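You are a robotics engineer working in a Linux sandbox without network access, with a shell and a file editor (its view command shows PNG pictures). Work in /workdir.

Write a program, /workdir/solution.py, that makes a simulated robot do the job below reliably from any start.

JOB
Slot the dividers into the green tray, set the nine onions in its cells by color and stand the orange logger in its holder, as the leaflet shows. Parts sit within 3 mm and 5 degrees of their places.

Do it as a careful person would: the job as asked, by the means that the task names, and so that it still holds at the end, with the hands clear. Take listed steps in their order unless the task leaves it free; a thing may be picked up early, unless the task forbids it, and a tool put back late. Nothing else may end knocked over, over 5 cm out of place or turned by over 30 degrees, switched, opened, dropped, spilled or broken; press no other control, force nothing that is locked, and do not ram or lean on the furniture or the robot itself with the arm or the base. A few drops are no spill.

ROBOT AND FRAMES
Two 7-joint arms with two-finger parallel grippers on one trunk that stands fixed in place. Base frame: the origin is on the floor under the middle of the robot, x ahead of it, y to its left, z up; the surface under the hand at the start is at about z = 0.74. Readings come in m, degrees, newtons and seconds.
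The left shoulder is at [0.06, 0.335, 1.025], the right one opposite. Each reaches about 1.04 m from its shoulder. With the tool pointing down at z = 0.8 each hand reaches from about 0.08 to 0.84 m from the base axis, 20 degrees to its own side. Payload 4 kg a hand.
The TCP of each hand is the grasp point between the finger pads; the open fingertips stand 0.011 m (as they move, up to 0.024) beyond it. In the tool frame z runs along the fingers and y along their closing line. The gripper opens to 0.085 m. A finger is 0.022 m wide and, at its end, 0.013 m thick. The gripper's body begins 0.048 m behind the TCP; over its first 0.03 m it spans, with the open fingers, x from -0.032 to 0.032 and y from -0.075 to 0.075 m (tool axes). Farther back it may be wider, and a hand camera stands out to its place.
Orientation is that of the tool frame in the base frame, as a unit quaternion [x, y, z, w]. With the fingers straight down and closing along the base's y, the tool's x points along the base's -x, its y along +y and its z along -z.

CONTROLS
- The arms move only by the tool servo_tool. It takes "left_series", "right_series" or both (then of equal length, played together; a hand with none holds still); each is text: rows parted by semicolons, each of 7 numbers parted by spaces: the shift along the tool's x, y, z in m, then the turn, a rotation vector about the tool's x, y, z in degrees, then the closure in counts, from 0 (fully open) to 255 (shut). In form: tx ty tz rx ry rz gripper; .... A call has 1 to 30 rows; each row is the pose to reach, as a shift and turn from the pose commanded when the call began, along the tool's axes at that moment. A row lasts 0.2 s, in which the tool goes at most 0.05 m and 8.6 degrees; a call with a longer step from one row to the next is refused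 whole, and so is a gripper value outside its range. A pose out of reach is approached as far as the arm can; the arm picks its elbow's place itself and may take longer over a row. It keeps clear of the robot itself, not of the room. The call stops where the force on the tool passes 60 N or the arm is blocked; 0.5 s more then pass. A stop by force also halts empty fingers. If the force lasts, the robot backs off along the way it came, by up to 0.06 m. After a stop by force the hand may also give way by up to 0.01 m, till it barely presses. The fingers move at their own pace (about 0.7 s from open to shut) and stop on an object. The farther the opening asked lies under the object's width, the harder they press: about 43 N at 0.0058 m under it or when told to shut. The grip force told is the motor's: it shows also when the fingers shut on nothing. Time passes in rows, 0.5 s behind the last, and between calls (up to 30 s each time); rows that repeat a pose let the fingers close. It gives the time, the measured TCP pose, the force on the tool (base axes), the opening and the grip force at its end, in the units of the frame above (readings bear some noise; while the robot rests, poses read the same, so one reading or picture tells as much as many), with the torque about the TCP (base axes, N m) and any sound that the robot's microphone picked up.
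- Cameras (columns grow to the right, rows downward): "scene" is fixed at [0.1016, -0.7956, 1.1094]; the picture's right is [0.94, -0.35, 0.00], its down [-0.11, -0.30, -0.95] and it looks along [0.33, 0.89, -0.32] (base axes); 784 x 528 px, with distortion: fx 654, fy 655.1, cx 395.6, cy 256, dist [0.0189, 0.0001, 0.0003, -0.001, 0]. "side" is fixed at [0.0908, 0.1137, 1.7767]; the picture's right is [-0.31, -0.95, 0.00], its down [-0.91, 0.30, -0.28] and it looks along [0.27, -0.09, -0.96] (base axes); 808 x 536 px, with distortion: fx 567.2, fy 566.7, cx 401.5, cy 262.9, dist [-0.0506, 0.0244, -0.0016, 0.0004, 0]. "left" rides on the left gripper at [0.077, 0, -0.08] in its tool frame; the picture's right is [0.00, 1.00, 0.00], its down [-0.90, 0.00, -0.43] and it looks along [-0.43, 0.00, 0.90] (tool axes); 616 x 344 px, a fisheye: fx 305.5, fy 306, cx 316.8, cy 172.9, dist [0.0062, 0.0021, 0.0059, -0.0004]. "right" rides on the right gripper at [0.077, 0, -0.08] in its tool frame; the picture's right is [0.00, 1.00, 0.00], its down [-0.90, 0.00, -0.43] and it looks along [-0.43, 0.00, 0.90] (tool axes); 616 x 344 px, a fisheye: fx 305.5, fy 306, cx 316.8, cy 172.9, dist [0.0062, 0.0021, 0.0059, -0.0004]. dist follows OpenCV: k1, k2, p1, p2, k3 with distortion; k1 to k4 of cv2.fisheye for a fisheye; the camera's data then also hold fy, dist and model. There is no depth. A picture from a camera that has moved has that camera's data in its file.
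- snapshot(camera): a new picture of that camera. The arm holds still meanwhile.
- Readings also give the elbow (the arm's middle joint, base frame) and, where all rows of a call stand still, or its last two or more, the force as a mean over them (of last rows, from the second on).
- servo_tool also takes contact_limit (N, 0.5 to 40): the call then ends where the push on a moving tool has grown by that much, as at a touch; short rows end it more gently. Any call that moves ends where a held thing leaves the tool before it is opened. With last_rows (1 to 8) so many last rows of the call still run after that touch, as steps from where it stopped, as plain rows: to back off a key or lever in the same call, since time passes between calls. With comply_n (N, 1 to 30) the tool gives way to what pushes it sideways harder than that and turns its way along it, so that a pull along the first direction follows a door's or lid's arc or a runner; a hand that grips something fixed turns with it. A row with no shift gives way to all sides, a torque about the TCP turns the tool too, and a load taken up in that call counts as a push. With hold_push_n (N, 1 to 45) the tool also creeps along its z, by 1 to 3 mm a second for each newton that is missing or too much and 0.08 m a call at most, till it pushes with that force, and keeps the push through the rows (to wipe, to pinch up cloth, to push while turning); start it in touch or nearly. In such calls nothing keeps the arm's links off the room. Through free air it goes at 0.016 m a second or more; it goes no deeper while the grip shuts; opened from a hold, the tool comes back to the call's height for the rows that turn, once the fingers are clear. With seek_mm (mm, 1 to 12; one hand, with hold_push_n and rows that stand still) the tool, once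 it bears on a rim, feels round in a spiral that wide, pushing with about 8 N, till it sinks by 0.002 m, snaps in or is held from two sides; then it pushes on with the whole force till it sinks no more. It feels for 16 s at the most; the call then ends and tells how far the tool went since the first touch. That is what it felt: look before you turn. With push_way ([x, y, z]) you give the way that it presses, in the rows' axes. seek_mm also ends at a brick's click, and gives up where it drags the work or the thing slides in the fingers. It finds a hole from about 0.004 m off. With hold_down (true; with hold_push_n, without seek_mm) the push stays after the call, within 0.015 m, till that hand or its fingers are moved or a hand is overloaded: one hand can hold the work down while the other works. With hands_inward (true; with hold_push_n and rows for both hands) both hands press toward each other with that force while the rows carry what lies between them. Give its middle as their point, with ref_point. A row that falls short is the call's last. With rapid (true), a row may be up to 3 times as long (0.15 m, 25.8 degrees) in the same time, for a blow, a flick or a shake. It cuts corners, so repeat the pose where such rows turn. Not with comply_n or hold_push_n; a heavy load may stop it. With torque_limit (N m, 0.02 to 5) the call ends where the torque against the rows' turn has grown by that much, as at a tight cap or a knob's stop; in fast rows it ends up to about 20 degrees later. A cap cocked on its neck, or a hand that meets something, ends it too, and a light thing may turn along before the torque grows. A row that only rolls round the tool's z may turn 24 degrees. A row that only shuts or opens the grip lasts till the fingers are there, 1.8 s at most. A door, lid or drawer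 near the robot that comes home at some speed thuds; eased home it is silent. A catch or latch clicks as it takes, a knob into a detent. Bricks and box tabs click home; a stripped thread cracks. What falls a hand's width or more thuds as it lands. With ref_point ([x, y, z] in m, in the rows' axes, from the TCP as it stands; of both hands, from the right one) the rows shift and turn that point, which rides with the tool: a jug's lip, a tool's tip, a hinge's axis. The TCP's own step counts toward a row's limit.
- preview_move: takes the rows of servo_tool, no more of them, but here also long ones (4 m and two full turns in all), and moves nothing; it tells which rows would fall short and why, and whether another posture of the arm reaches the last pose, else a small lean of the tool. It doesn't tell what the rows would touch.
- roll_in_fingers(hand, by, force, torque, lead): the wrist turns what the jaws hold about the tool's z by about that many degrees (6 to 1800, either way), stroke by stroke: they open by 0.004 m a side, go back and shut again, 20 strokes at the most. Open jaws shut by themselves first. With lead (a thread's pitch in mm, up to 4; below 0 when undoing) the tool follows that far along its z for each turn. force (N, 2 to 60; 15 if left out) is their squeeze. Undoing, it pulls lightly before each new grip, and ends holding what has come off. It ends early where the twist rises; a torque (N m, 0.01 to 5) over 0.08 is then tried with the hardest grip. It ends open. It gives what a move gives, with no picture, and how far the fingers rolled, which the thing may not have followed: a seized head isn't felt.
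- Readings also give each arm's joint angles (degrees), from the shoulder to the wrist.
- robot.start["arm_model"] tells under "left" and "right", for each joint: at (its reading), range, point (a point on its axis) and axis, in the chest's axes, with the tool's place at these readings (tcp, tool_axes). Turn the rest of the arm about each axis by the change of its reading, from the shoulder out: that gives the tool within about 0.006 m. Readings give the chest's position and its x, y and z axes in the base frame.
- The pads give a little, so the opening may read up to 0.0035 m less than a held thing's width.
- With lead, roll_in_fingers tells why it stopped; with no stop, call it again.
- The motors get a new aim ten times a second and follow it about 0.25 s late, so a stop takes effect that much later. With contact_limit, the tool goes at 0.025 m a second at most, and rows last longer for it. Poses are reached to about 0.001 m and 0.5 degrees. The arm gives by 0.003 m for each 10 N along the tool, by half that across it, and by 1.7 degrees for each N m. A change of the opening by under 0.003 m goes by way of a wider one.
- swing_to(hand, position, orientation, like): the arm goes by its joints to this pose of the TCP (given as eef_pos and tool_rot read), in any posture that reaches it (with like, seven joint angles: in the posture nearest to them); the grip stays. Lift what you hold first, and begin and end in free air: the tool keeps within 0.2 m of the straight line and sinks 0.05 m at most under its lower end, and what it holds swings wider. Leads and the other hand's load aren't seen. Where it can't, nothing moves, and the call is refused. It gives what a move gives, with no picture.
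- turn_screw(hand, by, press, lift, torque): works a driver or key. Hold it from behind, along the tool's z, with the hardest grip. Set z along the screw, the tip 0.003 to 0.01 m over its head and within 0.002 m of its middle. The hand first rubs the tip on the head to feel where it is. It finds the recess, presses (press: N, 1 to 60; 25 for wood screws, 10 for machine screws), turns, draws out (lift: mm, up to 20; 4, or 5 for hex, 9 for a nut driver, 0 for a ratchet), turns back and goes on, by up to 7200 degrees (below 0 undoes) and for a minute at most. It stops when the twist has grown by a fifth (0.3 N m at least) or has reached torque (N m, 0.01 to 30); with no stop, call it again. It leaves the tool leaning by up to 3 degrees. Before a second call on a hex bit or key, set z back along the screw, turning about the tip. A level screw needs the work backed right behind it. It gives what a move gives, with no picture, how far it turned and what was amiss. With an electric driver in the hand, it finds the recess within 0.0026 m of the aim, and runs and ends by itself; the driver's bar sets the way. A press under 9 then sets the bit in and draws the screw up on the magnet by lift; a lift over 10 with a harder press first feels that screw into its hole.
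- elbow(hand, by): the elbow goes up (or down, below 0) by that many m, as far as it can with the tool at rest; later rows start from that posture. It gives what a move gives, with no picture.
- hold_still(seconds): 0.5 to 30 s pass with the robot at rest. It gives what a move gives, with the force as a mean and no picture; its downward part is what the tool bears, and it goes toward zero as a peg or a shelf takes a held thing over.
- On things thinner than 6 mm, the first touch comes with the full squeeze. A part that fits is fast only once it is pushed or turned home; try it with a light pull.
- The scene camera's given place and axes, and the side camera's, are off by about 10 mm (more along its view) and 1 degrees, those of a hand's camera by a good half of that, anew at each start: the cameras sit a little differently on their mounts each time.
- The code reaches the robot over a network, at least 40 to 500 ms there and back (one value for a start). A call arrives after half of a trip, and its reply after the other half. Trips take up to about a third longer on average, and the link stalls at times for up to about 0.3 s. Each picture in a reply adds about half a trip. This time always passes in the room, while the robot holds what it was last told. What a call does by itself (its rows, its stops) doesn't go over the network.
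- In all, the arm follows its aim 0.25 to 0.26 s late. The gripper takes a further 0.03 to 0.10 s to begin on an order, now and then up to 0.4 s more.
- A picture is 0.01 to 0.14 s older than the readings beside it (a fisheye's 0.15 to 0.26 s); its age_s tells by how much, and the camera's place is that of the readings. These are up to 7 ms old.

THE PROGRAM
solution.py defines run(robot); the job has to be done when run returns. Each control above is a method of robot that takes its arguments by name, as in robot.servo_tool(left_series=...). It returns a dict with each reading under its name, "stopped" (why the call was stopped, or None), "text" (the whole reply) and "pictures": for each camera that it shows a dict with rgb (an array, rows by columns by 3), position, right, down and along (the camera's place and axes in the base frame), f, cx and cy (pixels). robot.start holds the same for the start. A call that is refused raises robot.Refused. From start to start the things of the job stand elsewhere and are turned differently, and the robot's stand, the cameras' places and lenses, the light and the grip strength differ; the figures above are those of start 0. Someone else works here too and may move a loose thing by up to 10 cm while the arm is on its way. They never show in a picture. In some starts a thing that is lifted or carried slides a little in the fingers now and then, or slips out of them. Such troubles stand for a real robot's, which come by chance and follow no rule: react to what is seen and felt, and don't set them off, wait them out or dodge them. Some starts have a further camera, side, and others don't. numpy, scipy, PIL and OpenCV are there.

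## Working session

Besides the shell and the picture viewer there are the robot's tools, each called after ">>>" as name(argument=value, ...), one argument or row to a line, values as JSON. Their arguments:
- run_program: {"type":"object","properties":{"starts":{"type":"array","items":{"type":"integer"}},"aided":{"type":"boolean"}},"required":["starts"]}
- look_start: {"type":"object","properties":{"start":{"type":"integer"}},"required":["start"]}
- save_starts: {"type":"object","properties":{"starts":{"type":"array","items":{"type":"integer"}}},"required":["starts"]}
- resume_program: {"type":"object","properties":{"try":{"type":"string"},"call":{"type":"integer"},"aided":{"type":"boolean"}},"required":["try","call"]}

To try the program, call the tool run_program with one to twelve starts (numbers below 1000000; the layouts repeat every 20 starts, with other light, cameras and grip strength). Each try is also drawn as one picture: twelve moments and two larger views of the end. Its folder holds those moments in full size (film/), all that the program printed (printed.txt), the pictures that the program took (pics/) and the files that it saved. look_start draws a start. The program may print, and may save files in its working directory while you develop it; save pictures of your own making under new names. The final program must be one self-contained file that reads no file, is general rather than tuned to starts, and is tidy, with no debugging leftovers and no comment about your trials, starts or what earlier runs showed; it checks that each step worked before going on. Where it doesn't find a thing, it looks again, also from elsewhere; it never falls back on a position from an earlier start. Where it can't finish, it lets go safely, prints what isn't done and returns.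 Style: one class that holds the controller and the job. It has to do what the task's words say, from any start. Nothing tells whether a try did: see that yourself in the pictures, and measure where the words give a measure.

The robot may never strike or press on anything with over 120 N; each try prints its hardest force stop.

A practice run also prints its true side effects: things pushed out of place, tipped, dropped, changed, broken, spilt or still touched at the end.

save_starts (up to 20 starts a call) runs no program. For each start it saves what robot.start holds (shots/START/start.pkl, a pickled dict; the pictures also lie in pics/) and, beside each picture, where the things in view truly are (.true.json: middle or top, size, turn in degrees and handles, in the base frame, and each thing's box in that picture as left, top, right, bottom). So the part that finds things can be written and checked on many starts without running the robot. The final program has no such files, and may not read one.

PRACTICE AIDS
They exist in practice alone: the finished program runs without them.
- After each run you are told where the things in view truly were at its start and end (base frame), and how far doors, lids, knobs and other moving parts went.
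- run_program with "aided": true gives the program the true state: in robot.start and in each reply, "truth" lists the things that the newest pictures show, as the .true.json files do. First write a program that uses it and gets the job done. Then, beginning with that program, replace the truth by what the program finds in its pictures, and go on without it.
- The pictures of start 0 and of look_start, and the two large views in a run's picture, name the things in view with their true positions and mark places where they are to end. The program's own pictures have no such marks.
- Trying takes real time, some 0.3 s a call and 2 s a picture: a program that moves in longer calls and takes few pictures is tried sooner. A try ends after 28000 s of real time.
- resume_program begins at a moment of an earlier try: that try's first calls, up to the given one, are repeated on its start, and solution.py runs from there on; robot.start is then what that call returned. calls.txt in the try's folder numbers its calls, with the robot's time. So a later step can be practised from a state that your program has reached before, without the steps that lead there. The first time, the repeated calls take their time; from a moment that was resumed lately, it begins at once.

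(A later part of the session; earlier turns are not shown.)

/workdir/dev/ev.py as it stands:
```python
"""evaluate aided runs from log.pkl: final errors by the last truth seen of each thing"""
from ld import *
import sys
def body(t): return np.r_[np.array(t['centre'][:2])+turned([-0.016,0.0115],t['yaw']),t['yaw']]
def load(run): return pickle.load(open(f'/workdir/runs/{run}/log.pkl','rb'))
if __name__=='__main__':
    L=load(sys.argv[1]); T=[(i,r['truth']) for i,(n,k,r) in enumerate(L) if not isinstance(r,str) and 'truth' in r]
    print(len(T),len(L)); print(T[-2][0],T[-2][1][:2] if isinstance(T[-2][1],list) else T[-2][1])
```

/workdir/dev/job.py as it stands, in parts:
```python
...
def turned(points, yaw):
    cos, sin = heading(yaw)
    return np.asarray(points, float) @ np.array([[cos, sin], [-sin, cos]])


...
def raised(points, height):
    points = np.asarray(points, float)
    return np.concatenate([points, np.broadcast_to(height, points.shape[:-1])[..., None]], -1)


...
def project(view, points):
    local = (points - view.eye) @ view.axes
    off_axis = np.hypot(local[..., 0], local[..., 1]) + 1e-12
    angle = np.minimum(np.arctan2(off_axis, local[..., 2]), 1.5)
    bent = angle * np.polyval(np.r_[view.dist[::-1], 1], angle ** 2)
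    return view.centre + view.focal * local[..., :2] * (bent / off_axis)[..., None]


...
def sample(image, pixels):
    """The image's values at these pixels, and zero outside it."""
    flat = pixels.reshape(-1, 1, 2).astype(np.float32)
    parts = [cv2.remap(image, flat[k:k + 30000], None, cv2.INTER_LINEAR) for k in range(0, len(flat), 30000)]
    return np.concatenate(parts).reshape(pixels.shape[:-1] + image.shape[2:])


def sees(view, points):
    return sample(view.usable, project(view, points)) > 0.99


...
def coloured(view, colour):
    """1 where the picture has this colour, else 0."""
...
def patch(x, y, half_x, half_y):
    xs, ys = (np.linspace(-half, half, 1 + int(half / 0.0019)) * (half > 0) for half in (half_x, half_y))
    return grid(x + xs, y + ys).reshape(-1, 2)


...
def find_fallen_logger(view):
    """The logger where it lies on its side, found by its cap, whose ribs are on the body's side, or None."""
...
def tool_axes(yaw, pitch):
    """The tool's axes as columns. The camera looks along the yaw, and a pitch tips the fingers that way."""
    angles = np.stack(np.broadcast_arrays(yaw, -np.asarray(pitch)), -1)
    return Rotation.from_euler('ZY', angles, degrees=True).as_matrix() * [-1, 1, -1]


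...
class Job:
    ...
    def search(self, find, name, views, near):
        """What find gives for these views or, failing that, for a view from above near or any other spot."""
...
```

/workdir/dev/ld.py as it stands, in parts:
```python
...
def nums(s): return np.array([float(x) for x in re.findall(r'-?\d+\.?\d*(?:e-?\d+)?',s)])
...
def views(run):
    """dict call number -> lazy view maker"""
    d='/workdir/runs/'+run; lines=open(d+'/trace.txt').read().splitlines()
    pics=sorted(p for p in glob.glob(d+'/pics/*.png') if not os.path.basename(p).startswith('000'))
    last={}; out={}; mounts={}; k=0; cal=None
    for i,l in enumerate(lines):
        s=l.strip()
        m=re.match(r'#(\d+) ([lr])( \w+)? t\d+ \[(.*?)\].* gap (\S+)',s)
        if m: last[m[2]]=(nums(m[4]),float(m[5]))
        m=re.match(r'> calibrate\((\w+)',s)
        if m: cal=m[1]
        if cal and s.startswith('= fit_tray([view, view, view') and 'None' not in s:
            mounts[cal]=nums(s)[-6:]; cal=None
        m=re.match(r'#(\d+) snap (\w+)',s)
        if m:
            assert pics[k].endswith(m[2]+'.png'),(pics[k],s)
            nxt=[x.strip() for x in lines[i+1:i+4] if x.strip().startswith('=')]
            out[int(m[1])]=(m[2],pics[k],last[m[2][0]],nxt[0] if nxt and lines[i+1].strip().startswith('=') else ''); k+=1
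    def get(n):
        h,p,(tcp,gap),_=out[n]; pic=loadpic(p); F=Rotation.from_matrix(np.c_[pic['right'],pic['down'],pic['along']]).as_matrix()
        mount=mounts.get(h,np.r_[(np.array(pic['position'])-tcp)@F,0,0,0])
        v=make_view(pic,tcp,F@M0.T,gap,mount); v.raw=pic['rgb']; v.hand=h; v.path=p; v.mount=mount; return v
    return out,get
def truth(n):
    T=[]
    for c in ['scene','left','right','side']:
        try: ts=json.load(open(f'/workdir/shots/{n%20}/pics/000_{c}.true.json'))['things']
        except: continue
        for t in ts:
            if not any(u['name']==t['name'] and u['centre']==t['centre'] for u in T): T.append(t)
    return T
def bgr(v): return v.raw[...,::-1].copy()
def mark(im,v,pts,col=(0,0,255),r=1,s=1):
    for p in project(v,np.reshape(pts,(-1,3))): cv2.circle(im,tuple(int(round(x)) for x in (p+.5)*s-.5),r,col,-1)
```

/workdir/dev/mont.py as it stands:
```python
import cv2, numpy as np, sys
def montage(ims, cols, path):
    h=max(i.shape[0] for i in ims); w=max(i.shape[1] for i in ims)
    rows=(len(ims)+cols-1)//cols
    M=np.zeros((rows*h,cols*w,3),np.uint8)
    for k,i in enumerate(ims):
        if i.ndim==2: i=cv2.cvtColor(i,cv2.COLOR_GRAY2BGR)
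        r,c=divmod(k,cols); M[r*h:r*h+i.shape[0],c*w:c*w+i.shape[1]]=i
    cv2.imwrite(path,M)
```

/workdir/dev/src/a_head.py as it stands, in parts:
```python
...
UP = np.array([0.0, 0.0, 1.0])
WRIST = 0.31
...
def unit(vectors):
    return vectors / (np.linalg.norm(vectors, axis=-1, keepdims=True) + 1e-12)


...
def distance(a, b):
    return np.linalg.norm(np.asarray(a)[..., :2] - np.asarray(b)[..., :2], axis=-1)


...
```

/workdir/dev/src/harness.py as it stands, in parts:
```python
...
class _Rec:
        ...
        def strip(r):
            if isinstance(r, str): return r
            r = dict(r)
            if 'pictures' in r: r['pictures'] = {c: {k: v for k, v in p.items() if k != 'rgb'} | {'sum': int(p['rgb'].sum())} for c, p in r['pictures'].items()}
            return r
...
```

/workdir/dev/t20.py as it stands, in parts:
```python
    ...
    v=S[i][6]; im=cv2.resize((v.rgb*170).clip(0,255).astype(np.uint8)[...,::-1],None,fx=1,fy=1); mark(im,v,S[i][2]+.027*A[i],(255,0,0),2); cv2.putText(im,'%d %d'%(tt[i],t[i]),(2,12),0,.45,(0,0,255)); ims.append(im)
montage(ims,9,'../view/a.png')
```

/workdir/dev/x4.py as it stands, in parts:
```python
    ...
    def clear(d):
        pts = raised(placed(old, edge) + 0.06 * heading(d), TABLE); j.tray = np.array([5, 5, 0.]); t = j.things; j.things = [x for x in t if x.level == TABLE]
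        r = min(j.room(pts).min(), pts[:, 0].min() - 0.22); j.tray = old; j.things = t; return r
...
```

View /workdir/runs/015_start7/film.png

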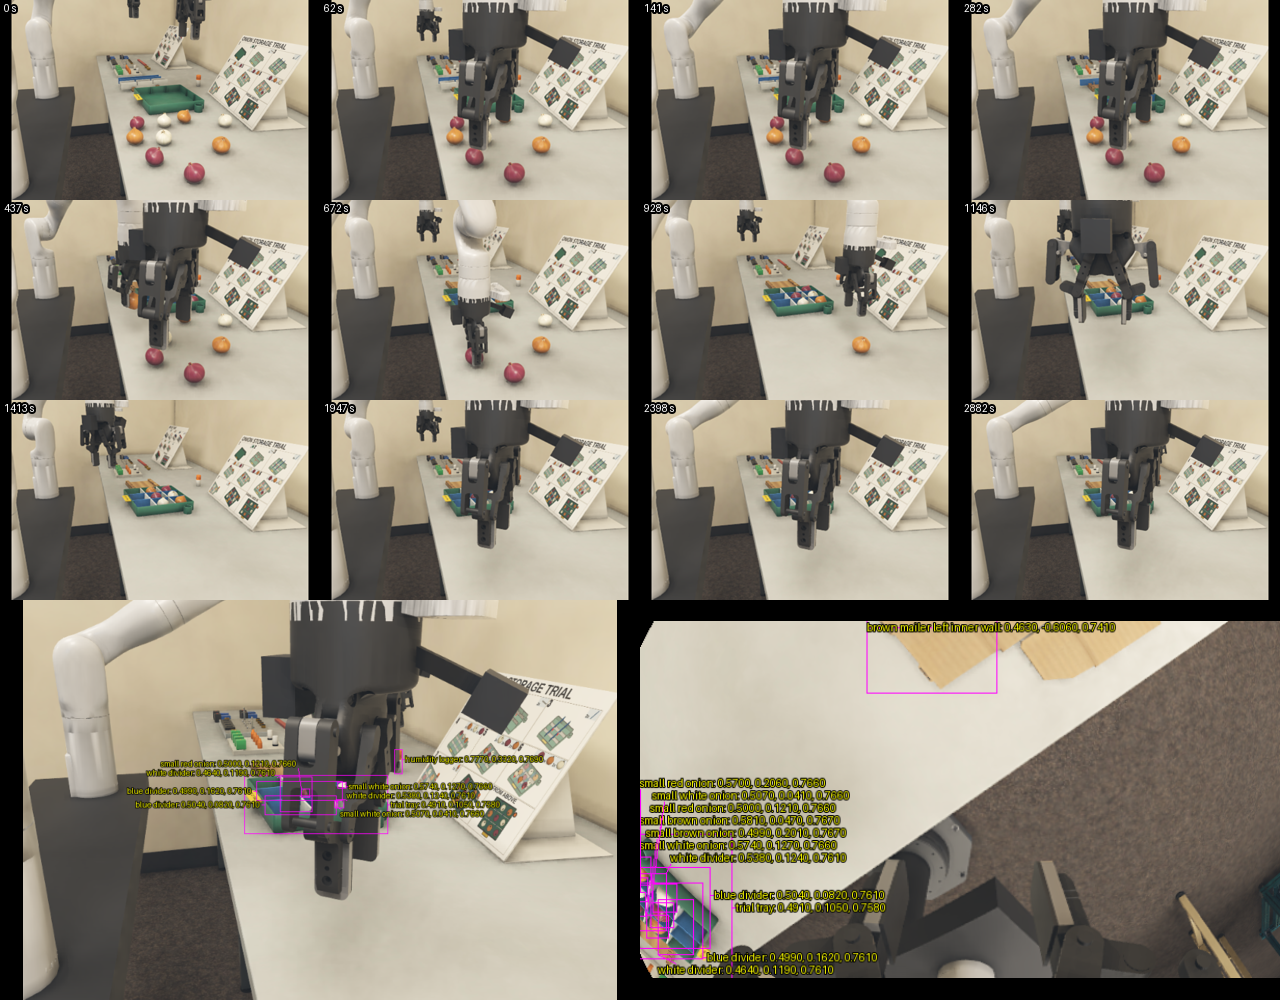

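```bash
cd /workdir/runs/015_start7; grep -n "^###\|^ *! \|^> fill_seat" trace.txt | awk '!/not found/' | cut -c1-110 | uniq -f1 | head -50; cd ../../dev; cat > tr.py <<'E'
from ev import *
L=load(sys.argv[1]); prev=None
for i,(n,k,r) in enumerate(L):
    if n!='snapshot' or isinstance(r,str): continue
    if int(sys.argv[2])<=i<=int(sys.argv[3]):
        print(i,k['camera'][0],' '.join('%s(%d,%d,%d)'%(t['name'].split()[1][:3],*np.round(np.array(t['centre'])*1e3)) for t in r['truth'] if re.search(sys.argv[4] if len(sys.argv)>4 else 'onion|tray|logger',t['name'])))
E
python3 tr.py 015_start7 150 300
```

```text
96:### put back
298:### press
307:### drops
374:### push tray
382:> fill_seat(brown onion, [0.08, 0.074])
462:> fill_seat(white onion, [0.0, 0.074])
536:> fill_seat(red onion, [-0.08, 0.074])
637:> fill_seat(white onion, [0.08, 0.0])
700:> fill_seat(red onion, [0.0, 0.0])
723:      ! grasp RuntimeError('the fingers met something above the brown onion')
724:    ! take RuntimeError('the fingers met something above the brown onion')
725:  ! bring RuntimeError('the fingers met something above the brown onion')
726:! fill_seat RuntimeError('the fingers met something above the brown onion')
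728:> fill_seat(red onion, [0.0, 0.0])
804:> fill_seat(brown onion, [-0.08, 0.0])
870:! fill_seat RuntimeError('the brown onion is off its place')
871:> fill_seat(brown onion, [-0.08, 0.0])
881:> fill_seat(red onion, [0.08, -0.074])
1549:> fill_seat(brown onion, [0.0, -0.074])
2380:> fill_seat(white onion, [-0.08, -0.074])
3052:### topple
3069:  ! grasp RuntimeError('the logger slipped out of the fingers')
3070:! take RuntimeError('the logger slipped out of the fingers')
157 l tra(542,107,758) log(777,331,769) whi(436,-218,761) bro(574,-302,762) red(380,-103,761) bro(545,-90,762) red(454,-402,761) whi(666,-153,761) red(386,-313,761) whi(469,-108,761) bro(356,-198,762)
167 l tra(542,107,758) log(777,331,769) whi(436,-218,761) bro(574,-302,762) red(380,-103,761) bro(545,-90,762) red(454,-402,761) whi(666,-153,761) red(386,-313,761) whi(469,-108,761) bro(356,-198,762)
182 l tra(542,107,758) log(777,331,769) whi(436,-218,761) bro(574,-302,762) red(630,44,766) bro(545,-90,762) red(454,-402,761) whi(666,-153,761) red(386,-313,761) whi(469,-108,761) bro(356,-198,762)
197 l tra(542,107,758) log(777,331,769) whi(436,-218,761) bro(574,-302,762) red(630,44,766) bro(545,-90,762) red(454,-402,761) whi(666,-153,761) red(386,-313,761) whi(619,111,766) bro(356,-198,762)
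218 l tra(491,106,758) log(777,331,769) whi(436,-218,761) bro(574,-302,762) red(582,44,766) bro(545,-90,762) red(454,-402,761) whi(666,-153,761) red(386,-313,761) whi(569,111,766) bro(510,122,767)
220 l tra(491,106,758) log(777,331,769) whi(436,-218,761) bro(574,-302,762) red(582,44,766) bro(545,-90,762) red(454,-402,761) whi(666,-153,761) red(386,-313,761) whi(569,111,766) bro(510,122,767)
223 l tra(491,106,758) log(777,331,769) whi(436,-218,761) bro(574,-302,762) red(582,44,766) bro(545,-90,762) red(454,-402,761) whi(666,-153,761) red(386,-313,761) whi(569,111,766) bro(510,122,767)
239 l tra(491,106,758) log(777,331,769) whi(436,-218,761) bro(574,-302,762) red(99,-338,20) bro(545,-90,762) red(454,-402,761) whi(666,-153,761) red(386,-313,761) whi(569,111,766) bro(510,122,767)
248 l tra(491,106,758) log(777,331,769) whi(436,-218,761) bro(574,-302,762) red(99,-338,20) bro(567,58,898) red(454,-402,761) whi(666,-153,761) red(386,-313,761) whi(569,111,766) bro(510,122,767)
256 l tra(491,106,758) log(777,331,769) whi(436,-218,761) bro(574,-302,762) red(99,-338,20) bro(581,47,767) red(454,-402,761) whi(666,-153,761) red(386,-313,761) whi(569,111,766) bro(510,122,767)
258 l tra(491,106,758) log(777,331,769) whi(436,-218,761) bro(574,-302,762) red(99,-338,20) bro(581,47,767) red(454,-402,761) whi(666,-153,761) red(386,-313,761) whi(569,111,766) bro(510,122,767)
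261 l tra(491,106,758) log(777,331,769) whi(436,-218,761) bro(574,-302,762) red(99,-338,20) bro(581,47,767) red(454,-402,761) whi(666,-153,761) red(386,-313,761) whi(569,111,766) bro(510,122,767)
277 l tra(491,106,758) log(777,331,769) whi(436,-218,761) bro(574,-302,762) red(99,-338,20) bro(581,47,767) red(454,-402,761) whi(666,-153,761) red(386,-313,761) whi(311,370,20) bro(510,122,767)
286 l tra(491,106,758) log(777,331,769) whi(561,138,899) bro(574,-302,762) red(99,-338,20) bro(581,47,767) red(454,-402,761) whi(666,-153,761) red(386,-313,761) whi(311,370,20) bro(510,122,767)
294 l tra(491,106,758) log(777,331,769) whi(574,127,766) bro(574,-302,762) red(99,-338,20) bro(581,47,767) red(454,-402,761) whi(666,-153,761) red(386,-313,761) whi(311,370,20) bro(510,122,767)
296 l tra(491,106,758) log(777,331,769) whi(574,127,766) bro(574,-302,762) red(99,-338,20) bro(581,47,767) red(454,-402,761) whi(666,-153,761) red(386,-313,761) whi(311,370,20) bro(510,122,767)
299 l tra(491,106,758) log(777,331,769) whi(574,127,766) bro(574,-302,762) red(99,-338,20) bro(581,47,767) red(454,-402,761) whi(666,-153,761) red(386,-313,761) whi(311,370,20) bro(510,122,767)
```

```bash
cd /workdir/runs/015_start7; grep -n -A4 "> lower(.*\[ *0.2" trace.txt | cut -c1-170 | head -12; sed -n 712,723p trace.txt | cut -c1-220; sed -n 3052,3070p trace.txt | cut -c1-220; echo; cd ../015_start2; grep -n -A60 "### topple" trace.txt | cut -c1-200 | grep -v "find_\|File\|\^\^" | tail -32
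```

```text
413:    > lower(left, [  0.2691  -0.2375   0.773  110.       0.0725])
414-      #231 l t500 [0.2687, -0.2374, 0.881] F [0.1, 0.2, -0.7] M [0.02, 0.01, 0.01] gap 0.0455 J [ 61  50 -20  63  16  70 -10] 
415-      #232 l t502 [0.2674, -0.237, 0.8333] F [0.6, -0.5, -0.9] M [-0.01, 0.01, -0.02] gap 0.0455 J [ 60  53 -21  66  19  64 -12] 
416-      #233 l t508 [0.2694, -0.2374, 0.7673] F [0.2, -1.1, -1.0] M [-0.02, -0.02, -0.01] gap 0.0455 J [ 60  58 -20  69  20  57 -12] 
417-    < lower True
--
488:    > lower(left, [  0.2779  -0.0437   0.7739 120.      -0.0877])
489-      #269 l t582 [0.2764, -0.0433, 0.8796] F [0.4, -0.6, -0.1] M [-0.06, 0.01, 0.02] gap 0.0439 J [ 44  30 -23 103  15  50 -14] 
490-      #270 l t583 [0.2769, -0.0434, 0.833] F [-0.1, -0.6, -0.7] M [0.0, 0.01, 0.01] gap 0.0439 J [ 45  35 -21 106  18  43 -16] 
491-      #271 l t589 [0.2779, -0.0433, 0.7683] F [-0.1, 0.1, -0.6] M [-0.02, 0.0, 0.02] gap 0.0438 J [ 48  42 -17 108  21  33 -19] 
492-    < lower True
--
      #371 r t800 [0.4672, 0.0877, 0.9105] F [-0.1, -0.05, -0.01] M [0.03, -0.01, 0.01] gap 0.0852 J [ 40  44 -12  67   8  70  -7] 
      #372 r t801 [0.4919, 0.1023, 0.8798] F [0.1, -0.3, -0.8] M [-0.03, -0.01, -0.01] gap 0.0852 J [ 40  50 -11  61   9  70  -6] 
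      #373 snap right
      = find_onions(view, level) -> [<brown 0.5806 0.0458 z0.745 r0.0239>, <brown 0.5103 0.1223 z0.745 r0.0243>, <white 0.5744 0.1266 z0.745 r0.0226>]
      = find_upright_logger(view, level) -> None
      = find_fallen_logger(view) -> None
      > grasp(right, [  0.5018   0.1214   0.7785 584.5071   0.    ], brown onion, [0.5103 0.1223 0.7645], 0.0485, 0.005)
        #374 r t808 [0.4918, 0.1022, 0.88] F [0.17, 0.19, 0.04] M [-0.01, -0.03, 0.01] gap 0.0544 J [ 40  50 -11  61   9  70  -6] 
        #375 r t809 [0.501, 0.1207, 0.8799] F [-0.1, 0.2, 0.7] M [0.0, 0.03, 0.0] gap 0.0544 J [ 41  53 -11  55   9  73  -6] 
        #376 r t811 [0.5026, 0.1211, 0.8178] F [0.1, -0.4, 0.0] M [-0.02, -0.03, -0.01] gap 0.0544 J [ 41  56 -10  59   9  65  -6] 
        #377 r t813 [0.5028, 0.1218, 0.7922] F [-0.3, 0.2, 2.5] M [0.02, -0.07, -0.04] gap 0.0544 J [ 41  58 -10  60  10  62  -7] STOP row 9 (right hand): the force on the tool changed by as much as 
      ! grasp RuntimeError('the fingers met something above the brown onion')
### topple
> take(<logger 0.7779 0.3310 z0.740 r0.0120>, <logger 0.5886 -0.0117 z0.745 r0.0120>)
  #1279 l t2862 [0.351, 0.5611, 0.96] F [-0.07, 0.0, 0.01] M [0.0, 0.01, 0.0] gap 0.0848 J [-63  17 -31 107  10  59 -10] 
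  > park()
    #1280 r t2865 [0.3502, -0.5636, 0.9592] F [-0.6, 0.6, 0.6] M [0.0, -0.01, 0.0] gap 0.0521 J [-66  18 -34 106  12  59 -11] 
  #1281 l t2869 [0.7516, 0.3326, 0.8776] F [-0.8, 0.3, -0.8] M [0.02, 0.01, -0.01] gap 0.0848 J [ -6  67 -31  28  28  88  -8] 
  #1282 snap left
  = find_onions(view, level) -> []
  = find_upright_logger(view, level) -> <logger 0.7775 0.3308 z0.740 r0.0120>
  > grasp(left, [  0.7742   0.3308   0.8037 180.     -10.    ], logger, [0.7775 0.3308 0.785 ], 0.024, 0.018)
    #1283 l t2871 [0.7515, 0.3324, 0.8785] F [0.0, 0.04, 0.15] M [-0.02, 0.0, 0.0] gap 0.042 J [ -6  67 -31  29  28  88  -8] 
    #1284 l t2872 [0.775, 0.3313, 0.8795] F [-0.7, -0.7, 0.0] M [0.07, -0.01, -0.01] gap 0.042 J [-10  61 -33  44  31  71 -12] 
    #1285 l t2874 [0.776, 0.3317, 0.8432] F [0.1, 0.0, 0.2] M [0.0, -0.04, 0.03] gap 0.042 J [-11  63 -32  47  31  66 -13] 
    #1286 l t2877 [0.7743, 0.3302, 0.8033] F [0.3, 1.0, -0.6] M [-0.01, 0.02, 0.0] gap 0.042 J [-11  65 -30  50  32  61 -15] 
    #1287 l t2878 [0.7743, 0.3302, 0.8037] F [0.14, -0.04, 0.2] M [-0.01, 0.01, 0.03] gap 0.0233 J [-11  65 -30  50  32  61 -15] 
    #1288 l t2880 [0.7755, 0.3309, 0.8344] F [-0.4, 0.3, -0.6] M [-0.02, 0.0, 0.0] gap 0.0233 J [-10  63 -31  48  31  65 -14] 
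    #1289 l t2882 [0.7749, 0.3309, 0.8799] F [-0.7, 0.7, -0.6] M [0.01, 0.02, -0.02] gap 0.0003 J [-10  61 -33  44  31  71 -13] 
  ! grasp RuntimeError('the logger slipped out of the fingers')
! take RuntimeError('the logger slipped out of the fingers')

--
1103:### topple
1104-> inspect_seat(logger, [0.138, 0.079])
1106-    #551 l t1229 [0.5453, 0.1192, 0.9115] F [0.1, -0.4, 0.5] M [0.0, -0.01, 0.02] gap 0.042 J [  50   43   48   82  148  -70 -148] 
1107-    #552 snap left
1108-    = fit_tray([view], [ 0.443   0.0273 -4.5673]) -> [[ 0.4427  0.0277 -4.7032], None]
1111-< inspect_seat True
1112-> take(<logger 0.5868 0.0946 z0.745 r0.0120>, <logger 0.5867 0.0951 z0.745 r0.0120>)
1113-  #553 l t1238 [0.5452, 0.1191, 0.9113] F [0.05, -0.24, 0.09] M [0.02, 0.01, 0.0] gap 0.0852 J [  50   43   48   82  148  -70 -148] 
1114-  #554 l t1240 [0.5614, 0.104, 0.8793] F [0.5, 0.3, 0.5] M [0.0, -0.04, 0.01] gap 0.0852 J [  50   48   49   79  143  -70 -158] 
1115-  #555 snap left
1118-  > grasp(left, [  0.5876   0.0943   0.809  160.       0.    ], logger, [0.5876 0.0943 0.79  ], 0.024, 0.018)
1119-    #556 l t1249 [0.5614, 0.104, 0.8795] F [0.06, 0.22, 0.15] M [0.02, 0.0, -0.03] gap 0.0424 J [  50   48   49   79  143  -70 -158] 
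1120-    #557 l t1250 [0.5877, 0.0944, 0.8802] F [-0.5, -0.4, 0.3] M [-0.01, 0.02, 0.02] gap 0.0424 J [  47   51   49   72  142  -74 -159] 
1121-    #558 l t1252 [0.5872, 0.0937, 0.8488] F [0.3, 0.5, 0.7] M [-0.02, 0.0, 0.02] gap 0.0424 J [  47   53   48   74  140  -70 -158] 
1122-    #559 l t1255 [0.5873, 0.0941, 0.8095] F [-0.6, 0.6, -0.3] M [0.0, 0.01, 0.02] gap 0.0424 J [  47   56   47   76  138  -65 -156] 
1123-    #560 l t1256 [0.5876, 0.0943, 0.8098] F [0.2, 0.55, 0.32] M [0.03, -0.04, 0.03] gap 0.0233 J [  47   56   47   76  138  -65 -156] 
1124-    #561 l t1258 [0.5879, 0.0938, 0.8399] F [0.5, -0.4, -0.4] M [0.04, -0.02, 0.01] gap 0.0233 J [  47   54   47   75  140  -68 -157] 
1125-    #562 l t1260 [0.588, 0.0942, 0.8798] F [-0.5, 0.1, -1.0] M [-0.05, -0.03, 0.01] gap 0.0233 J [  47   51   49   72  142  -73 -159] 
1126-< take {cost=2.0279 pick={cost=0.7245 hand=left pose=[  0.5876   0.0943   0.809  160.       0.    ] thing=<logger 0.5876 0.0943 z0.745 r0.0120>} place={cost=0.0 hand=left pose=[  0.57    0.24    
1127-#563 l t1264 [0.3759, 0.193, 0.8808] F [-0.1, -0.2, -0.5] M [0.02, 0.04, 0.01] gap 0.0233 J [  77  105  146  126  112 -117 -175] 
1128-#564 l elbow t1265 [0.3759, 0.1933, 0.8808] F [-0.7, 0.0, 0.3] M [0.02, -0.01, 0.0] gap 0.0233 J [  77  105  146  126  112 -117 -175] 
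1129-#565 l t1266 [0.3738, 0.1944, 0.8805] F [-0.1, 0.5, 0.1] M [0.03, 0.02, -0.01] gap 0.0233 J [  77  105  146  126  113 -117 -175] 
1130-#566 l elbow t1267 [0.3739, 0.1944, 0.8805] F [0.1, -0.4, 0.2] M [0.03, -0.03, -0.01] gap 0.0233 J [  77  105  146  126  113 -117 -175] 
1131-#567 l t1268 [0.3719, 0.1963, 0.8814] F [-0.5, -0.5, 0.3] M [-0.03, -0.01, 0.0] gap 0.0233 J [  77  105  146  127  113 -117 -176] 
1132-#568 l elbow t1269 [0.3719, 0.1963, 0.8815] F [0.1, 0.3, -0.6] M [0.0, 0.02, 0.03] gap 0.0233 J [  77  105  146  127  113 -117 -176] 
1133-Traceback (most recent call last):
1135-    try: (EXPERIMENT if 'EXPERIMENT' in globals() else lambda j: j.run())(Job(_Rec(robot)))
1138-    j.travel(h, at_height(pose, CARRY)); j.glide(h, pose); j.release(h, 0.04); j.rise(h)
1141-    raise RuntimeError('the %s arm could not get to its place' % hand)
1142-RuntimeError: the left arm could not get to its place
1143-
```

```bash
cd /workdir/runs/015_start2; awk '/### topple/{c++} c==1' trace.txt | grep -v "find_onions\|fit_tray\|-> None\|snap" | sed 's/ F \[.*\] M \[[^]]*\]//' | cut -c1-210 | sed -n 14,70p; cd ../../dev; python3 - <<'E'
from ev import *
L=load('015_start2'); m=L[0][2]['arm_model']['left']
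for k in m: print(k,np.round(m[k],2).tolist())
E
```

```text
    #479 l t1066 [0.6228, 0.279, 0.8341] gap 0.0237 J [ 12  46  12  78 -10  57 -38] 
    #480 l t1068 [0.6222, 0.2795, 0.88] gap 0.0237 J [ 12  43  12  75  -9  63 -38] 
< take {cost=5.3004 pick={cost=4.5759 hand=left pose=[  0.6221   0.2794   0.804  220.       0.    ] thing=<logger 0.6221 0.2794 z0.740 r0.0120>} place={cost=0.7245 hand=left pose=[  0.5887   0.0937   0.809  160
#481 l t1071 [0.4493, 0.2629, 0.8809] gap 0.0237 J [-27  22 -31 124  -7  25  55] 
#482 l t1074 [0.2778, 0.2488, 0.8803] gap 0.0237 J [-54  40 -61 125   6  52 114] 
#483 l t1076 [0.2761, 0.2485, 0.8086] gap 0.0237 J [-47  49 -51 128  13  39 113] 
> release(left, 0.04)
  #484 l t1078 [0.2762, 0.2486, 0.8087] gap 0.0641 J [-47  49 -51 128  13  39 113] 
  #485 l t1080 [0.2755, 0.2488, 0.8436] gap 0.0641 J [-50  44 -56 128   9  45 114] 
#486 l t1081 [0.2749, 0.2488, 0.8804] gap 0.0641 J [-54  40 -61 126   5  51 115] 
> fill_seat(logger, [0.138, 0.079])
  > inspect_seat(logger, [0.138, 0.079])
    > find_tray(left, [  0.138   0.079 165.075], 0.03)
      #487 l t1085 [0.544, 0.109, 0.9096] gap 0.0641 J [26 37  2 80 -1 63 -3] 
  < inspect_seat False
  > bring(logger, [0.138, 0.079])
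    > choose(logger, [0.138, 0.079])
    < choose <logger 0.6221 0.2794 z0.740 r0.0120>
    > take(<logger 0.6221 0.2794 z0.740 r0.0120>, <logger 0.5877 0.0948 z0.745 r0.0120>)
      #489 l t1088 [0.5439, 0.1091, 0.9099] gap 0.0854 J [26 37  2 80 -1 63 -3] 
      #490 l t1091 [0.6008, 0.2614, 0.8797] gap 0.0854 J [ 16  41  17  80 -13  61 -37] 
    > choose(logger, [0.138, 0.079])
      #492 l t1094 [0.5837, 0.2647, 0.9689] gap 0.0854 J [10 33  5 76 -3 72  4] 
      #494 l t1097 [0.4844, 0.3009, 0.9703] gap 0.0854 J [ 8 20  6 97 -2 64  3] 
      = find_fallen_logger(view) -> <logger 0.5046 0.3564 z0.740 r0.0120 lying215>
    < choose <logger 0.5046 0.3564 z0.740 r0.0120 lying215>
    > take(<logger 0.5046 0.3564 z0.740 r0.0120 lying215>, <logger 0.5877 0.0948 z0.745 r0.0120>)
      #496 l t1104 [0.4846, 0.3008, 0.9701] gap 0.0854 J [ 8 20  6 97 -2 64  3] 
      #497 l t1106 [0.4831, 0.3417, 0.8799] gap 0.0854 J [  9  27  15 106  -9  48 -25] 
    > choose(logger, [0.138, 0.079])
      #499 l t1109 [0.465, 0.3402, 0.9704] gap 0.0854 J [  4  17   8 101  -3  62   3] 
      #501 l t1112 [0.4833, 0.3007, 0.9699] gap 0.0854 J [ 8 20  6 97 -2 64  3] 
      #503 l t1116 [0.4858, 0.495, 0.9715] gap 0.0854 J [-11  24  15  91  -7  66   7] 
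      #505 l t1124 [0.3748, 0.2958, 0.9692] gap 0.0854 J [ -8   7 -16 115   2  58 105] 
      = find_fallen_logger(view) -> <logger 0.2951 0.2678 z0.740 r0.0120 lying55>
    < choose <logger 0.2951 0.2678 z0.740 r0.0120 lying55>
    > take(<logger 0.2951 0.2678 z0.740 r0.0120 lying55>, <logger 0.5877 0.0948 z0.745 r0.0120>)
      #507 l t1128 [0.3751, 0.296, 0.9692] gap 0.0854 J [ -8   7 -16 115   2  58 105] 
      #508 l t1132 [0.3405, 0.2684, 0.9212] gap 0.0854 J [  5   8  -8 124   2  48   7] 
      #509 l t1135 [0.3101, 0.2451, 0.8792] gap 0.0854 J [ 19  10   1 133   0  37 -73] 
      = find_fallen_logger(view) -> <logger 0.3778 0.3076 z0.740 r0.0120 lying35>
    > choose(logger, [0.138, 0.079])
    < choose <logger 0.3778 0.3076 z0.740 r0.0120 lying35>
    > take(<logger 0.3778 0.3076 z0.740 r0.0120 lying35>, <logger 0.5877 0.0948 z0.745 r0.0120>)
      #511 l t1141 [0.3103, 0.2451, 0.8794] gap 0.0854 J [ 19  10   1 133   0  37 -73] 
      #512 l t1143 [0.3556, 0.2917, 0.8806] gap 0.0854 J [  7  14   0 127   0  39 -42] 
      = find_fallen_logger(view) -> <logger 0.2939 0.2674 z0.740 r0.0120 lying50>
    > choose(logger, [0.138, 0.079])
    < choose <logger 0.2939 0.2674 z0.740 r0.0120 lying50>
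    > take(<logger 0.2939 0.2674 z0.740 r0.0120 lying50>, <logger 0.5877 0.0948 z0.745 r0.0120>)
      #514 l t1148 [0.3555, 0.2916, 0.8807] gap 0.0854 J [  7  14   0 127   0  39 -42] 
      #515 l t1150 [0.3075, 0.2267, 0.8809] gap 0.0854 J [ 22  10  -1 132   0  38 -73] 
      = find_fallen_logger(view) -> <logger 0.2949 0.2682 z0.740 r0.0120 lying50>
      > grasp(left, [  0.298    0.272    0.7704 230.      15.    ], logger, [0.2949 0.2682 0.752 ], 0.024, 0.018)
        #517 l t1156 [0.3076, 0.2269, 0.8807] gap 0.0424 J [ 22  10  -1 132   0  38 -73] 
        #518 l t1158 [0.2987, 0.2725, 0.8809] gap 0.0424 J [ -3  14  -2 129 -15  47 -38] 
        #519 l t1160 [0.2979, 0.2721, 0.8096] gap 0.0424 J [ -4  26  -4 134 -19  31 -33] 
at [21.23, 23.56, -18.44, 75.63, 7.34, 81.96, 140.74]
range [[-175.0, 175.0], [-126.0, 126.0], [-175.0, 175.0], [2.0, 145.0], [-175.0, 175.0], [-117.0, 117.0], [-175.0, 175.0]]
point [[0.06, 0.33, -0.13], [0.06, 0.34, 0.0], [0.14, 0.31, 0.19], [0.22, 0.28, 0.39], [0.37, 0.14, 0.36], [0.45, 0.07, 0.34], [0.45, 0.07, 0.18]]
axis [[0.0, 0.0, -1.0], [0.36, 0.93, 0.0], [0.37, -0.14, 0.92], [0.61, 0.78, -0.13], [0.77, -0.63, -0.14], [0.63, 0.77, -0.0], [-0.0, 0.0, -1.0]]Traceback (most recent call last):
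  File "<stdin>", line 3, in <module>
    return _wrapfunc(a, 'round', decimals=decimals, out=out)
    return _wrapit(obj, method, *args, **kwds)
    result = getattr(arr, method)(*args, **kwds)
numpy._core._exceptions._UFuncOutputCastingError: Cannot cast ufunc 'multiply' output from dtype('float64') to dtype('bool') with casting rule 'same_kind'
```

```bash
cd /workdir/runs/015_start2; awk '/### topple/{c++} c==1' trace.txt | grep -v "find_onions\|fit_tray\|-> None\|snap" | sed 's/ F \[.*\] M \[[^]]*\]//' | cut -c1-250 | sed -n 71,112p; cd ../../dev; python3 - <<'E'
from ld import *
import job
_m=job.match; last=[]
def m(*a): r=_m(*a); last.append(round(r[1],2)); return r
job.match=m
o,get=views('015_start2'); ims=[]
for n in (495,510,506,516):
    v=get(n); last.clear(); t=find_fallen_logger(v); im=bgr(v); mark(im,v,t.grip,r=2)
    p=project(v,raised(t.spot+turned(patch(0,0,.008,.007),t.lying),.752)); print(n,last,np.median(sample(v.saturation,p)),np.median(sample(v.hue,p)),np.median(sample(v.light,p))); ims.append(im)
cv2.imwrite('../view/a.png',np.vstack([np.hstack(ims[:2]),np.hstack(ims[2:])]))
E
```

```text
        #520 l t1163 [0.2971, 0.2713, 0.7699] gap 0.0424 J [ -5  33  -6 136 -22  22 -30] 
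        #521 l t1164 [0.2972, 0.2713, 0.77] gap 0.0233 J [ -5  33  -6 136 -21  22 -30] 
        #522 l t1167 [0.2969, 0.2718, 0.8009] gap 0.0233 J [ -4  27  -4 135 -20  29 -32] 
        #523 l t1169 [0.2971, 0.2715, 0.8795] gap 0.0233 J [ -2  14  -1 130 -15  47 -38] 
    < take {cost=93.95 pick={cost=4.3115 hand=left pose=[  0.298    0.272    0.7704 230.      15.    ] thing=<logger 0.2949 0.2682 z0.740 r0.0120 lying50>} place={cost=88.8884 hand=left pose=[  0.5953   0.2577   0.7899 104.9999 -75.    ] thing=<logge
    > lower(left, [  0.5954   0.2573   0.7888 104.9999 -75.0853])
      #524 l t1172 [0.5158, 0.2606, 0.8789] gap 0.0233 J [ -6  22 -11 132  35  -9 -20] 
      #525 l t1175 [0.5945, 0.2567, 0.8794] gap 0.0233 J [-36  61 -18  93 116 -70 -32] 
      #526 l t1176 [0.5956, 0.2574, 0.8488] gap 0.0233 J [-36  65 -17  91 116 -69 -30] 
      #527 l t1182 [0.5963, 0.2568, 0.7919] gap 0.0233 J [-35  72 -16  88 116 -68 -26] STOP row 25 (left hand): the force on the tool changed by as much as 
    < lower True
    > release(left, 0.018)
      #528 l t1184 [0.5962, 0.2568, 0.7919] gap 0.0426 J [-35  72 -16  88 116 -68 -26] 
      #529 l t1186 [0.5959, 0.2562, 0.8274] gap 0.0426 J [-35  68 -16  90 116 -69 -27] 
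    > choose(logger, [0.138, 0.079])
    < choose <logger 0.6000 0.2400 z0.740 r0.0120>
    > take(<logger 0.6000 0.2400 z0.740 r0.0120>, <logger 0.5877 0.0948 z0.745 r0.0120>)
      #530 l t1187 [0.5959, 0.2563, 0.8272] gap 0.0852 J [-35  68 -16  90 116 -69 -27] 
      #531 l t1189 [0.5945, 0.2576, 0.8809] gap 0.0852 J [-35  61 -16  93 115 -71 -31] 
      #532 l t1192 [0.5819, 0.2609, 0.8812] gap 0.0852 J [  28   41   36   85  155  -62 -118] 
      = find_upright_logger(view, level) -> <logger 0.6003 0.2389 z0.740 r0.0120>
      > grasp(left, [  0.6003   0.2389   0.804  130.       0.    ], logger, [0.6003 0.2389 0.785 ], 0.024, 0.018)
        #534 l t1195 [0.5818, 0.261, 0.8811] gap 0.0422 J [  28   41   36   85  155  -62 -118] 
        #535 l t1197 [0.5992, 0.2389, 0.879] gap 0.0422 J [  29   44   35   80  154  -64 -120] 
        #536 l t1199 [0.5989, 0.2396, 0.8438] gap 0.0422 J [  29   46   35   82  152  -60 -119] 
        #537 l t1202 [0.6004, 0.2385, 0.8044] gap 0.0422 J [  28   50   34   84  150  -56 -117] 
        #538 l t1203 [0.6006, 0.2388, 0.8046] gap 0.0236 J [  28   50   34   84  149  -55 -117] 
        #539 l t1205 [0.6003, 0.2386, 0.8342] gap 0.0236 J [  28   47   34   83  152  -58 -118] 
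        #540 l t1207 [0.5989, 0.2382, 0.8809] gap 0.0236 J [  30   44   36   80  153  -64 -120] 
    < take {cost=0.7499 pick={cost=0.0253 hand=left pose=[  0.6003   0.2389   0.804  130.       0.    ] thing=<logger 0.6003 0.2389 z0.740 r0.0120>} place={cost=0.7245 hand=left pose=[  0.5877   0.0948   0.809  160.       0.    ] thing=<logger 0.5877
    > find_tray(left, [  0.138   0.079 164.927], 0.06)
      #541 l t1209 [0.571, 0.1016, 0.9094] gap 0.0236 J [  49   47   49   75  145  -74 -159] 
    > lower(left, [  0.5874   0.0946   0.8094 160.1477   0.2004])
      #543 l t1212 [0.5869, 0.095, 0.8794] gap 0.0236 J [  47   50   48   73  143  -72 -159] 
      #544 l t1213 [0.5866, 0.0956, 0.8694] gap 0.0236 J [  47   51   48   74  143  -71 -159] 
      #545 l t1219 [0.588, 0.0944, 0.8094] gap 0.0236 J [  47   56   46   76  139  -64 -156] STOP row 25 (left hand): the force on the tool changed by as much as 
    < lower True
    > release(left, 0.018)
      #546 l t1220 [0.5872, 0.0939, 0.8092] gap 0.042 J [  47   56   46   76  139  -65 -156] 
      #547 l t1222 [0.5883, 0.0943, 0.8445] gap 0.042 J [  47   53   47   74  140  -69 -157] 
  > inspect_seat(logger, [0.138, 0.079])
    > find_tray(left, [  0.138    0.079  164.7792], 0.03)
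495 [1.88] 0.3462699 44.068928 0.7601756
510 [1.76] 0.37640518 38.050137 0.5790898
506 [1.85] 0.7487131 29.237082 0.70019865
516 [1.94] 0.72162664 27.987785 0.66632766
```

View /workdir/view/a.png

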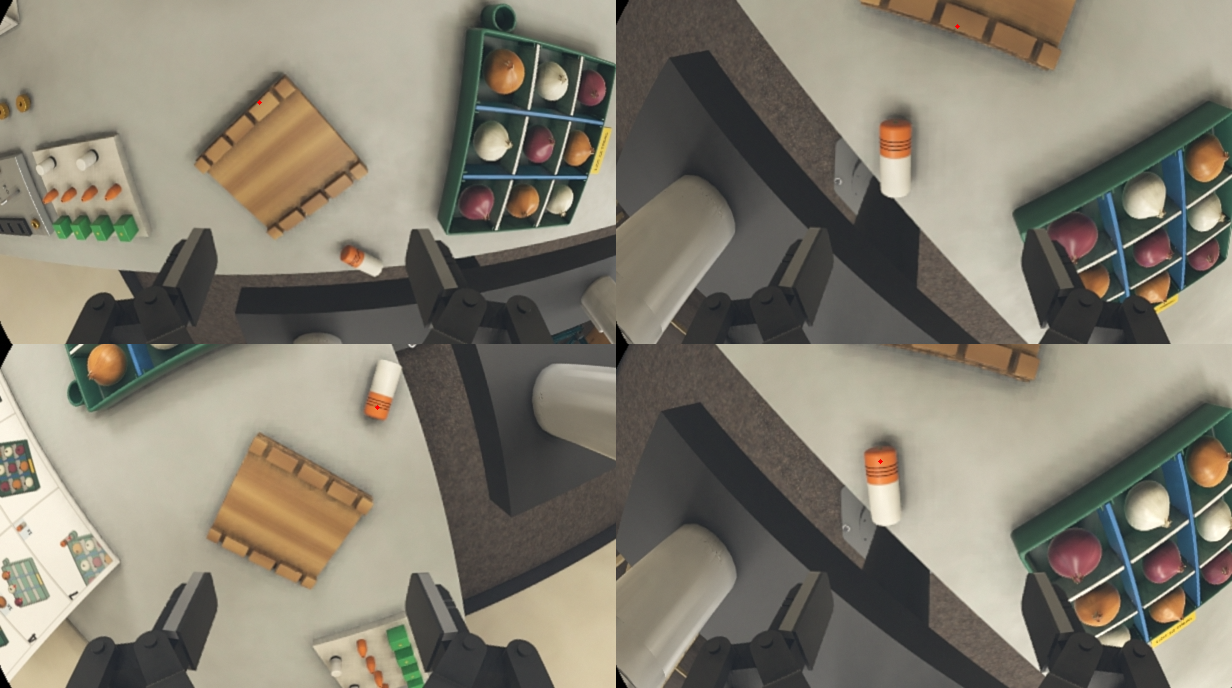

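```bash
cd /workdir/dev; cat > t22.py <<'E'
from ld import *
J=[]
for f in glob.glob('/workdir/runs/*/trace.txt'):
    if '015_start2' in f: continue
    for m in re.finditer(r' J \[(.*?)\]',open(f).read()): J.append(nums(m[1]))
J=np.array(J); print(len(J),'min',J.min(0),'max',J.max(0),'J6 pct',np.percentile(J[:,5],[0.01,0.1,1]))
# cap saturation
for d in sorted(glob.glob('/workdir/runs/00[789]_*')+glob.glob('/workdir/runs/01[45]_*')):
    run=d.split('/')[-1]; o,get=views(run); n0=int(run.split('start')[1]); c=[t for t in truth(n0) if 'logger' in t['name']][0]['centre']; out=[]
    for n in list(o)[:12]:
        if o[n][0]!='left' or distance(o[n][2][0],c)>.3: continue
        v=get(n); top=np.r_[c[:2],.798]
        if not sees(v,top[None])[0]: continue
        p=project(v,top); x,y=p.astype(int); m=coloured(v,'orange')[max(y-12,0):y+12,max(x-12,0):x+12]>0
        if m.sum()>60: out.append(np.percentile(v.saturation[max(y-12,0):y+12,max(x-12,0):x+12][m],[50,80]).round(2).tolist())
    print(run[4:],out[:2],end='; ')
print()
U,F=0.42,0.314
for d in (0.35,0.45,0.55,0.65):
  for off in (45,55,65):
    r=[]
    for pitch,z in ((0,.88),(-40,.88),(-75,.88),(-75,.79)):
        A=tool_axes(180+off,pitch); W=np.array([d,0,z])-WRIST*A[:,2]-[0,0,1.025]; L=np.linalg.norm(W); a=unit(W); up=unit(UP-UP@a*a)
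        c=(U*U+L*L-F*F)/(2*U*L); E=U*(c*a+np.sqrt(max(1-c*c,0))*up); f=unit(W-E); ax=unit(np.cross(f,A[:,2])); el=unit(np.cross(E,f))
        r.append([int(np.degrees(np.arccos(np.clip(x,-1,1)))) for x in (unit(E)@f,ax@el,f@A[:,2],-ax@A[:,1])])
    print(d,off,r)
E
python3 t22.py
```

```text
7948 min [ -96.    6.  -95.   24.  -50.  -21. -152.] max [ 67.  72.  53. 145.  60.  98. 148.] J6 pct [-21.   5.  19.]
start1 [[0.79, 0.82], [0.78, 0.83]]; start2 [[0.72, 0.78], [0.73, 0.77]]; start3 [[0.77, 0.81], [0.75, 0.77]]; start4 [[0.75, 0.79], [0.73, 0.79]]; start3 [[0.76, 0.81], [0.75, 0.77]]; start5 [[0.78, 0.81], [0.71, 0.76]]; start6 [[0.74, 0.78], [0.69, 0.74]]; start7 [[0.72, 0.77]]; start8 [[0.74, 0.8], [0.74, 0.79]]; start9 [[0.78, 0.83], [0.77, 0.83]]; start10 [[0.76, 0.8], [0.76, 0.81]]; start11 [[0.75, 0.8]]; start12 [[0.78, 0.83], [0.79, 0.82]]; start13 []; start14 [[0.73, 0.79], [0.75, 0.79]]; start15 [[0.76, 0.79]]; start16 [[0.72, 0.78], [0.73, 0.79]]; start17 [[0.77, 0.81], [0.76, 0.79]]; start18 [[0.74, 0.78], [0.72, 0.77]]; start19 [[0.74, 0.79], [0.76, 0.8]]; start10 [[0.77, 0.8]]; start15 [[0.76, 0.8]]; start0 [[0.75, 0.79], [0.69, 0.75]]; start2 [[0.69, 0.75], [0.74, 0.78]]; Traceback (most recent call last):
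  File "/workdir/dev/t22.py", line 9, in <module>
    run=d.split('/')[-1]; o,get=views(run); n0=int(run.split('start')[1]); c=[t for t in truth(n0) if 'logger' in t['name']][0]['centre']; out=[]
                                ~~~~~^^^^^
  File "/workdir/dev/ld.py", line 25, in views
    assert pics[k].endswith(m[2]+'.png'),(pics[k],s)
           ~~~~~~~~~~~~~~~~^^^^^^^^^^^^^
AssertionError: ('/workdir/runs/015_start7/pics/1026_right.png', '#136 snap left')
```

```bash
cd /workdir/dev; sed -i "s/if not os.path.basename(p).startswith('000'))/if not os.path.basename(p).startswith('000')); pics.sort(key=lambda p:int(os.path.basename(p).split('_')[0]))/" ld.py; python3 - <<'E'
s=open('/workdir/dev/t22.py').read(); i=s.index('# cap sat'); j=s.index('U,F=')
exec(s[:s.index('J=[]')]+s[j:])
for f in sorted(glob.glob('/workdir/runs/*/trace.txt')):
    if '015_start2' in f: continue
    ls=[l.strip() for l in open(f) if ' J [' in l and nums(re.search(r' J \[(.*?)\]',l)[1])[5]<14]
    if ls: print(f[14:26],len(ls),re.sub(r' F \[.*\] M \[[^]]*\]','',ls[len(ls)//2]))
E
```

```text
0.35 45 [[118, 0, 42, 45], [140, 79, 39, 151], [141, 83, 72, 161], [135, 86, 71, 150]]
0.35 55 [[118, 0, 42, 55], [134, 66, 44, 148], [132, 72, 72, 173], [127, 76, 70, 163]]
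0.35 65 [[118, 0, 42, 65], [128, 56, 49, 146], [123, 63, 76, 177], [118, 66, 72, 173]]
0.45 45 [[99, 0, 50, 45], [124, 75, 38, 136], [129, 94, 75, 176], [124, 96, 76, 166]]
0.45 55 [[99, 0, 50, 55], [118, 64, 44, 134], [120, 82, 75, 174], [115, 84, 74, 176]]
0.45 65 [[99, 0, 50, 65], [112, 55, 51, 133], [110, 71, 79, 165], [106, 73, 76, 174]]
0.55 45 [[78, 0, 61, 45], [107, 67, 38, 119], [115, 99, 72, 169], [110, 102, 74, 178]]
0.55 55 [[78, 0, 61, 55], [100, 58, 46, 119], [104, 86, 75, 160], [100, 89, 74, 168]]
0.55 65 [[78, 0, 61, 65], [93, 51, 55, 120], [93, 76, 80, 152], [89, 77, 78, 159]]
0.65 45 [[48, 0, 76, 45], [87, 56, 41, 102], [97, 101, 68, 155], [93, 103, 70, 162]]
0.65 55 [[48, 0, 76, 55], [79, 51, 51, 104], [86, 88, 73, 146], [81, 90, 73, 153]]
0.65 65 [[48, 0, 76, 65], [70, 46, 61, 107], [73, 78, 80, 138], [68, 79, 79, 143]]
008_start8/t 2 #212 r t420 [0.3156, -0.4057, 0.7735] gap 0.0473 J [-19  30  -2 139   5  11  -9]
009_start13/ 2 #300 r t620 [0.3238, -0.2315, 0.7731] gap 0.0481 J [ 18  30  -2 137   5  13  -6]
009_start16/ 2 #275 r t634 [0.3351, -0.2849, 0.7735] gap 0.0462 J [  9  30   0 137   0  13   0]
012_start12/ 4 #105 r hold_still t207 [0.4356, -0.3503, 0.7804] gap 0.0595 J [ -3  32  -1 130  14   9 -22]
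012_start17/ 10 #124 r hold_still t250 [0.3738, -0.2063, 0.7819] gap 0.06 J [ 13  31   0 145  31 -17  -5]
015_start9/t 4 #487 r t1093 [0.3048, -0.2148, 0.7737] gap 0.0663 J [ 25  30   1 139  -2  12   7]
```

```bash
cd /workdir/dev; cat > t23.py <<'E'
from ld import *
U,F=0.42,0.314
def joints(d,off,pitch,z):
    A=tool_axes(180+off,pitch); W=np.array([d,0,z])-WRIST*A[:,2]-[0,0,1.025]; L=np.linalg.norm(W); a=unit(W); up=unit(UP-UP@a*a)
    c=(U*U+L*L-F*F)/(2*U*L); E=U*(c*a+np.sqrt(max(1-c*c,0))*up); f=unit(W-E); ax=unit(np.cross(f,A[:,2])); el=unit(np.cross(E,f))
    r=[int(np.degrees(np.arccos(np.clip(x,-1,1)))) for x in (unit(E)@f,ax@el,f@A[:,2])]
    return r+[int(np.degrees(np.arctan2(-ax@A[:,0],-ax@A[:,1]))%360),round(L,2)]
for d in (0.3,0.4,0.5,0.6):
  for off in (80,95,110):
    print(d,off,[joints(d,off,p,z) for p,z in ((20,.88),(-35,.88),(-70,.88),(-70,.79))])
E
python3 t23.py | sed 's/np.float64//g'
```

```text
0.3 80 [[122, 23, 49, 315, (0.37)], [127, 41, 52, 213, (0.34)], [119, 48, 76, 188, (0.38)], [115, 50, 70, 180, (0.4)]]
0.3 95 [[126, 27, 44, 306, (0.34)], [120, 33, 58, 211, (0.38)], [108, 40, 84, 193, (0.44)], [105, 41, 77, 187, (0.45)]]
0.3 110 [[131, 32, 39, 297, (0.32)], [113, 26, 65, 207, (0.41)], [98, 33, 92, 195, (0.49)], [95, 33, 85, 190, (0.5)]]
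0.4 80 [[104, 22, 56, 308, (0.46)], [111, 41, 55, 224, (0.42)], [105, 55, 81, 199, (0.45)], [101, 57, 76, 191, (0.47)]]
0.4 95 [[109, 26, 50, 298, (0.43)], [102, 34, 64, 220, (0.46)], [91, 46, 90, 203, (0.52)], [88, 46, 85, 198, (0.53)]]
0.4 110 [[114, 29, 43, 287, (0.4)], [94, 27, 72, 215, (0.5)], [78, 39, 100, 205, (0.57)], [75, 38, 95, 201, (0.58)]]
0.5 80 [[84, 20, 64, 301, (0.55)], [92, 39, 61, 235, (0.51)], [87, 60, 85, 211, (0.53)], [84, 61, 81, 204, (0.55)]]
0.5 95 [[90, 23, 57, 290, (0.52)], [82, 33, 71, 229, (0.56)], [70, 51, 97, 216, (0.6)], [67, 51, 93, 211, (0.61)]]
0.5 110 [[96, 26, 50, 279, (0.5)], [72, 27, 81, 223, (0.6)], [52, 45, 111, 219, (0.66)], [48, 44, 107, 215, (0.67)]]
0.6 80 [[58, 19, 77, 295, (0.64)], [69, 37, 69, 246, (0.61)], [65, 63, 89, 225, (0.62)], [61, 63, 86, 220, (0.63)]]
0.6 95 [[66, 21, 68, 283, (0.62)], [56, 32, 82, 240, (0.65)], [40, 57, 105, 233, (0.69)], [34, 56, 103, 230, (0.7)]]
0.6 110 [[73, 22, 59, 271, (0.59)], [40, 28, 96, 233, (0.69)], [0, 90, 127, 249, (0.75)], [0, 89, 123, 242, (0.76)]]
```

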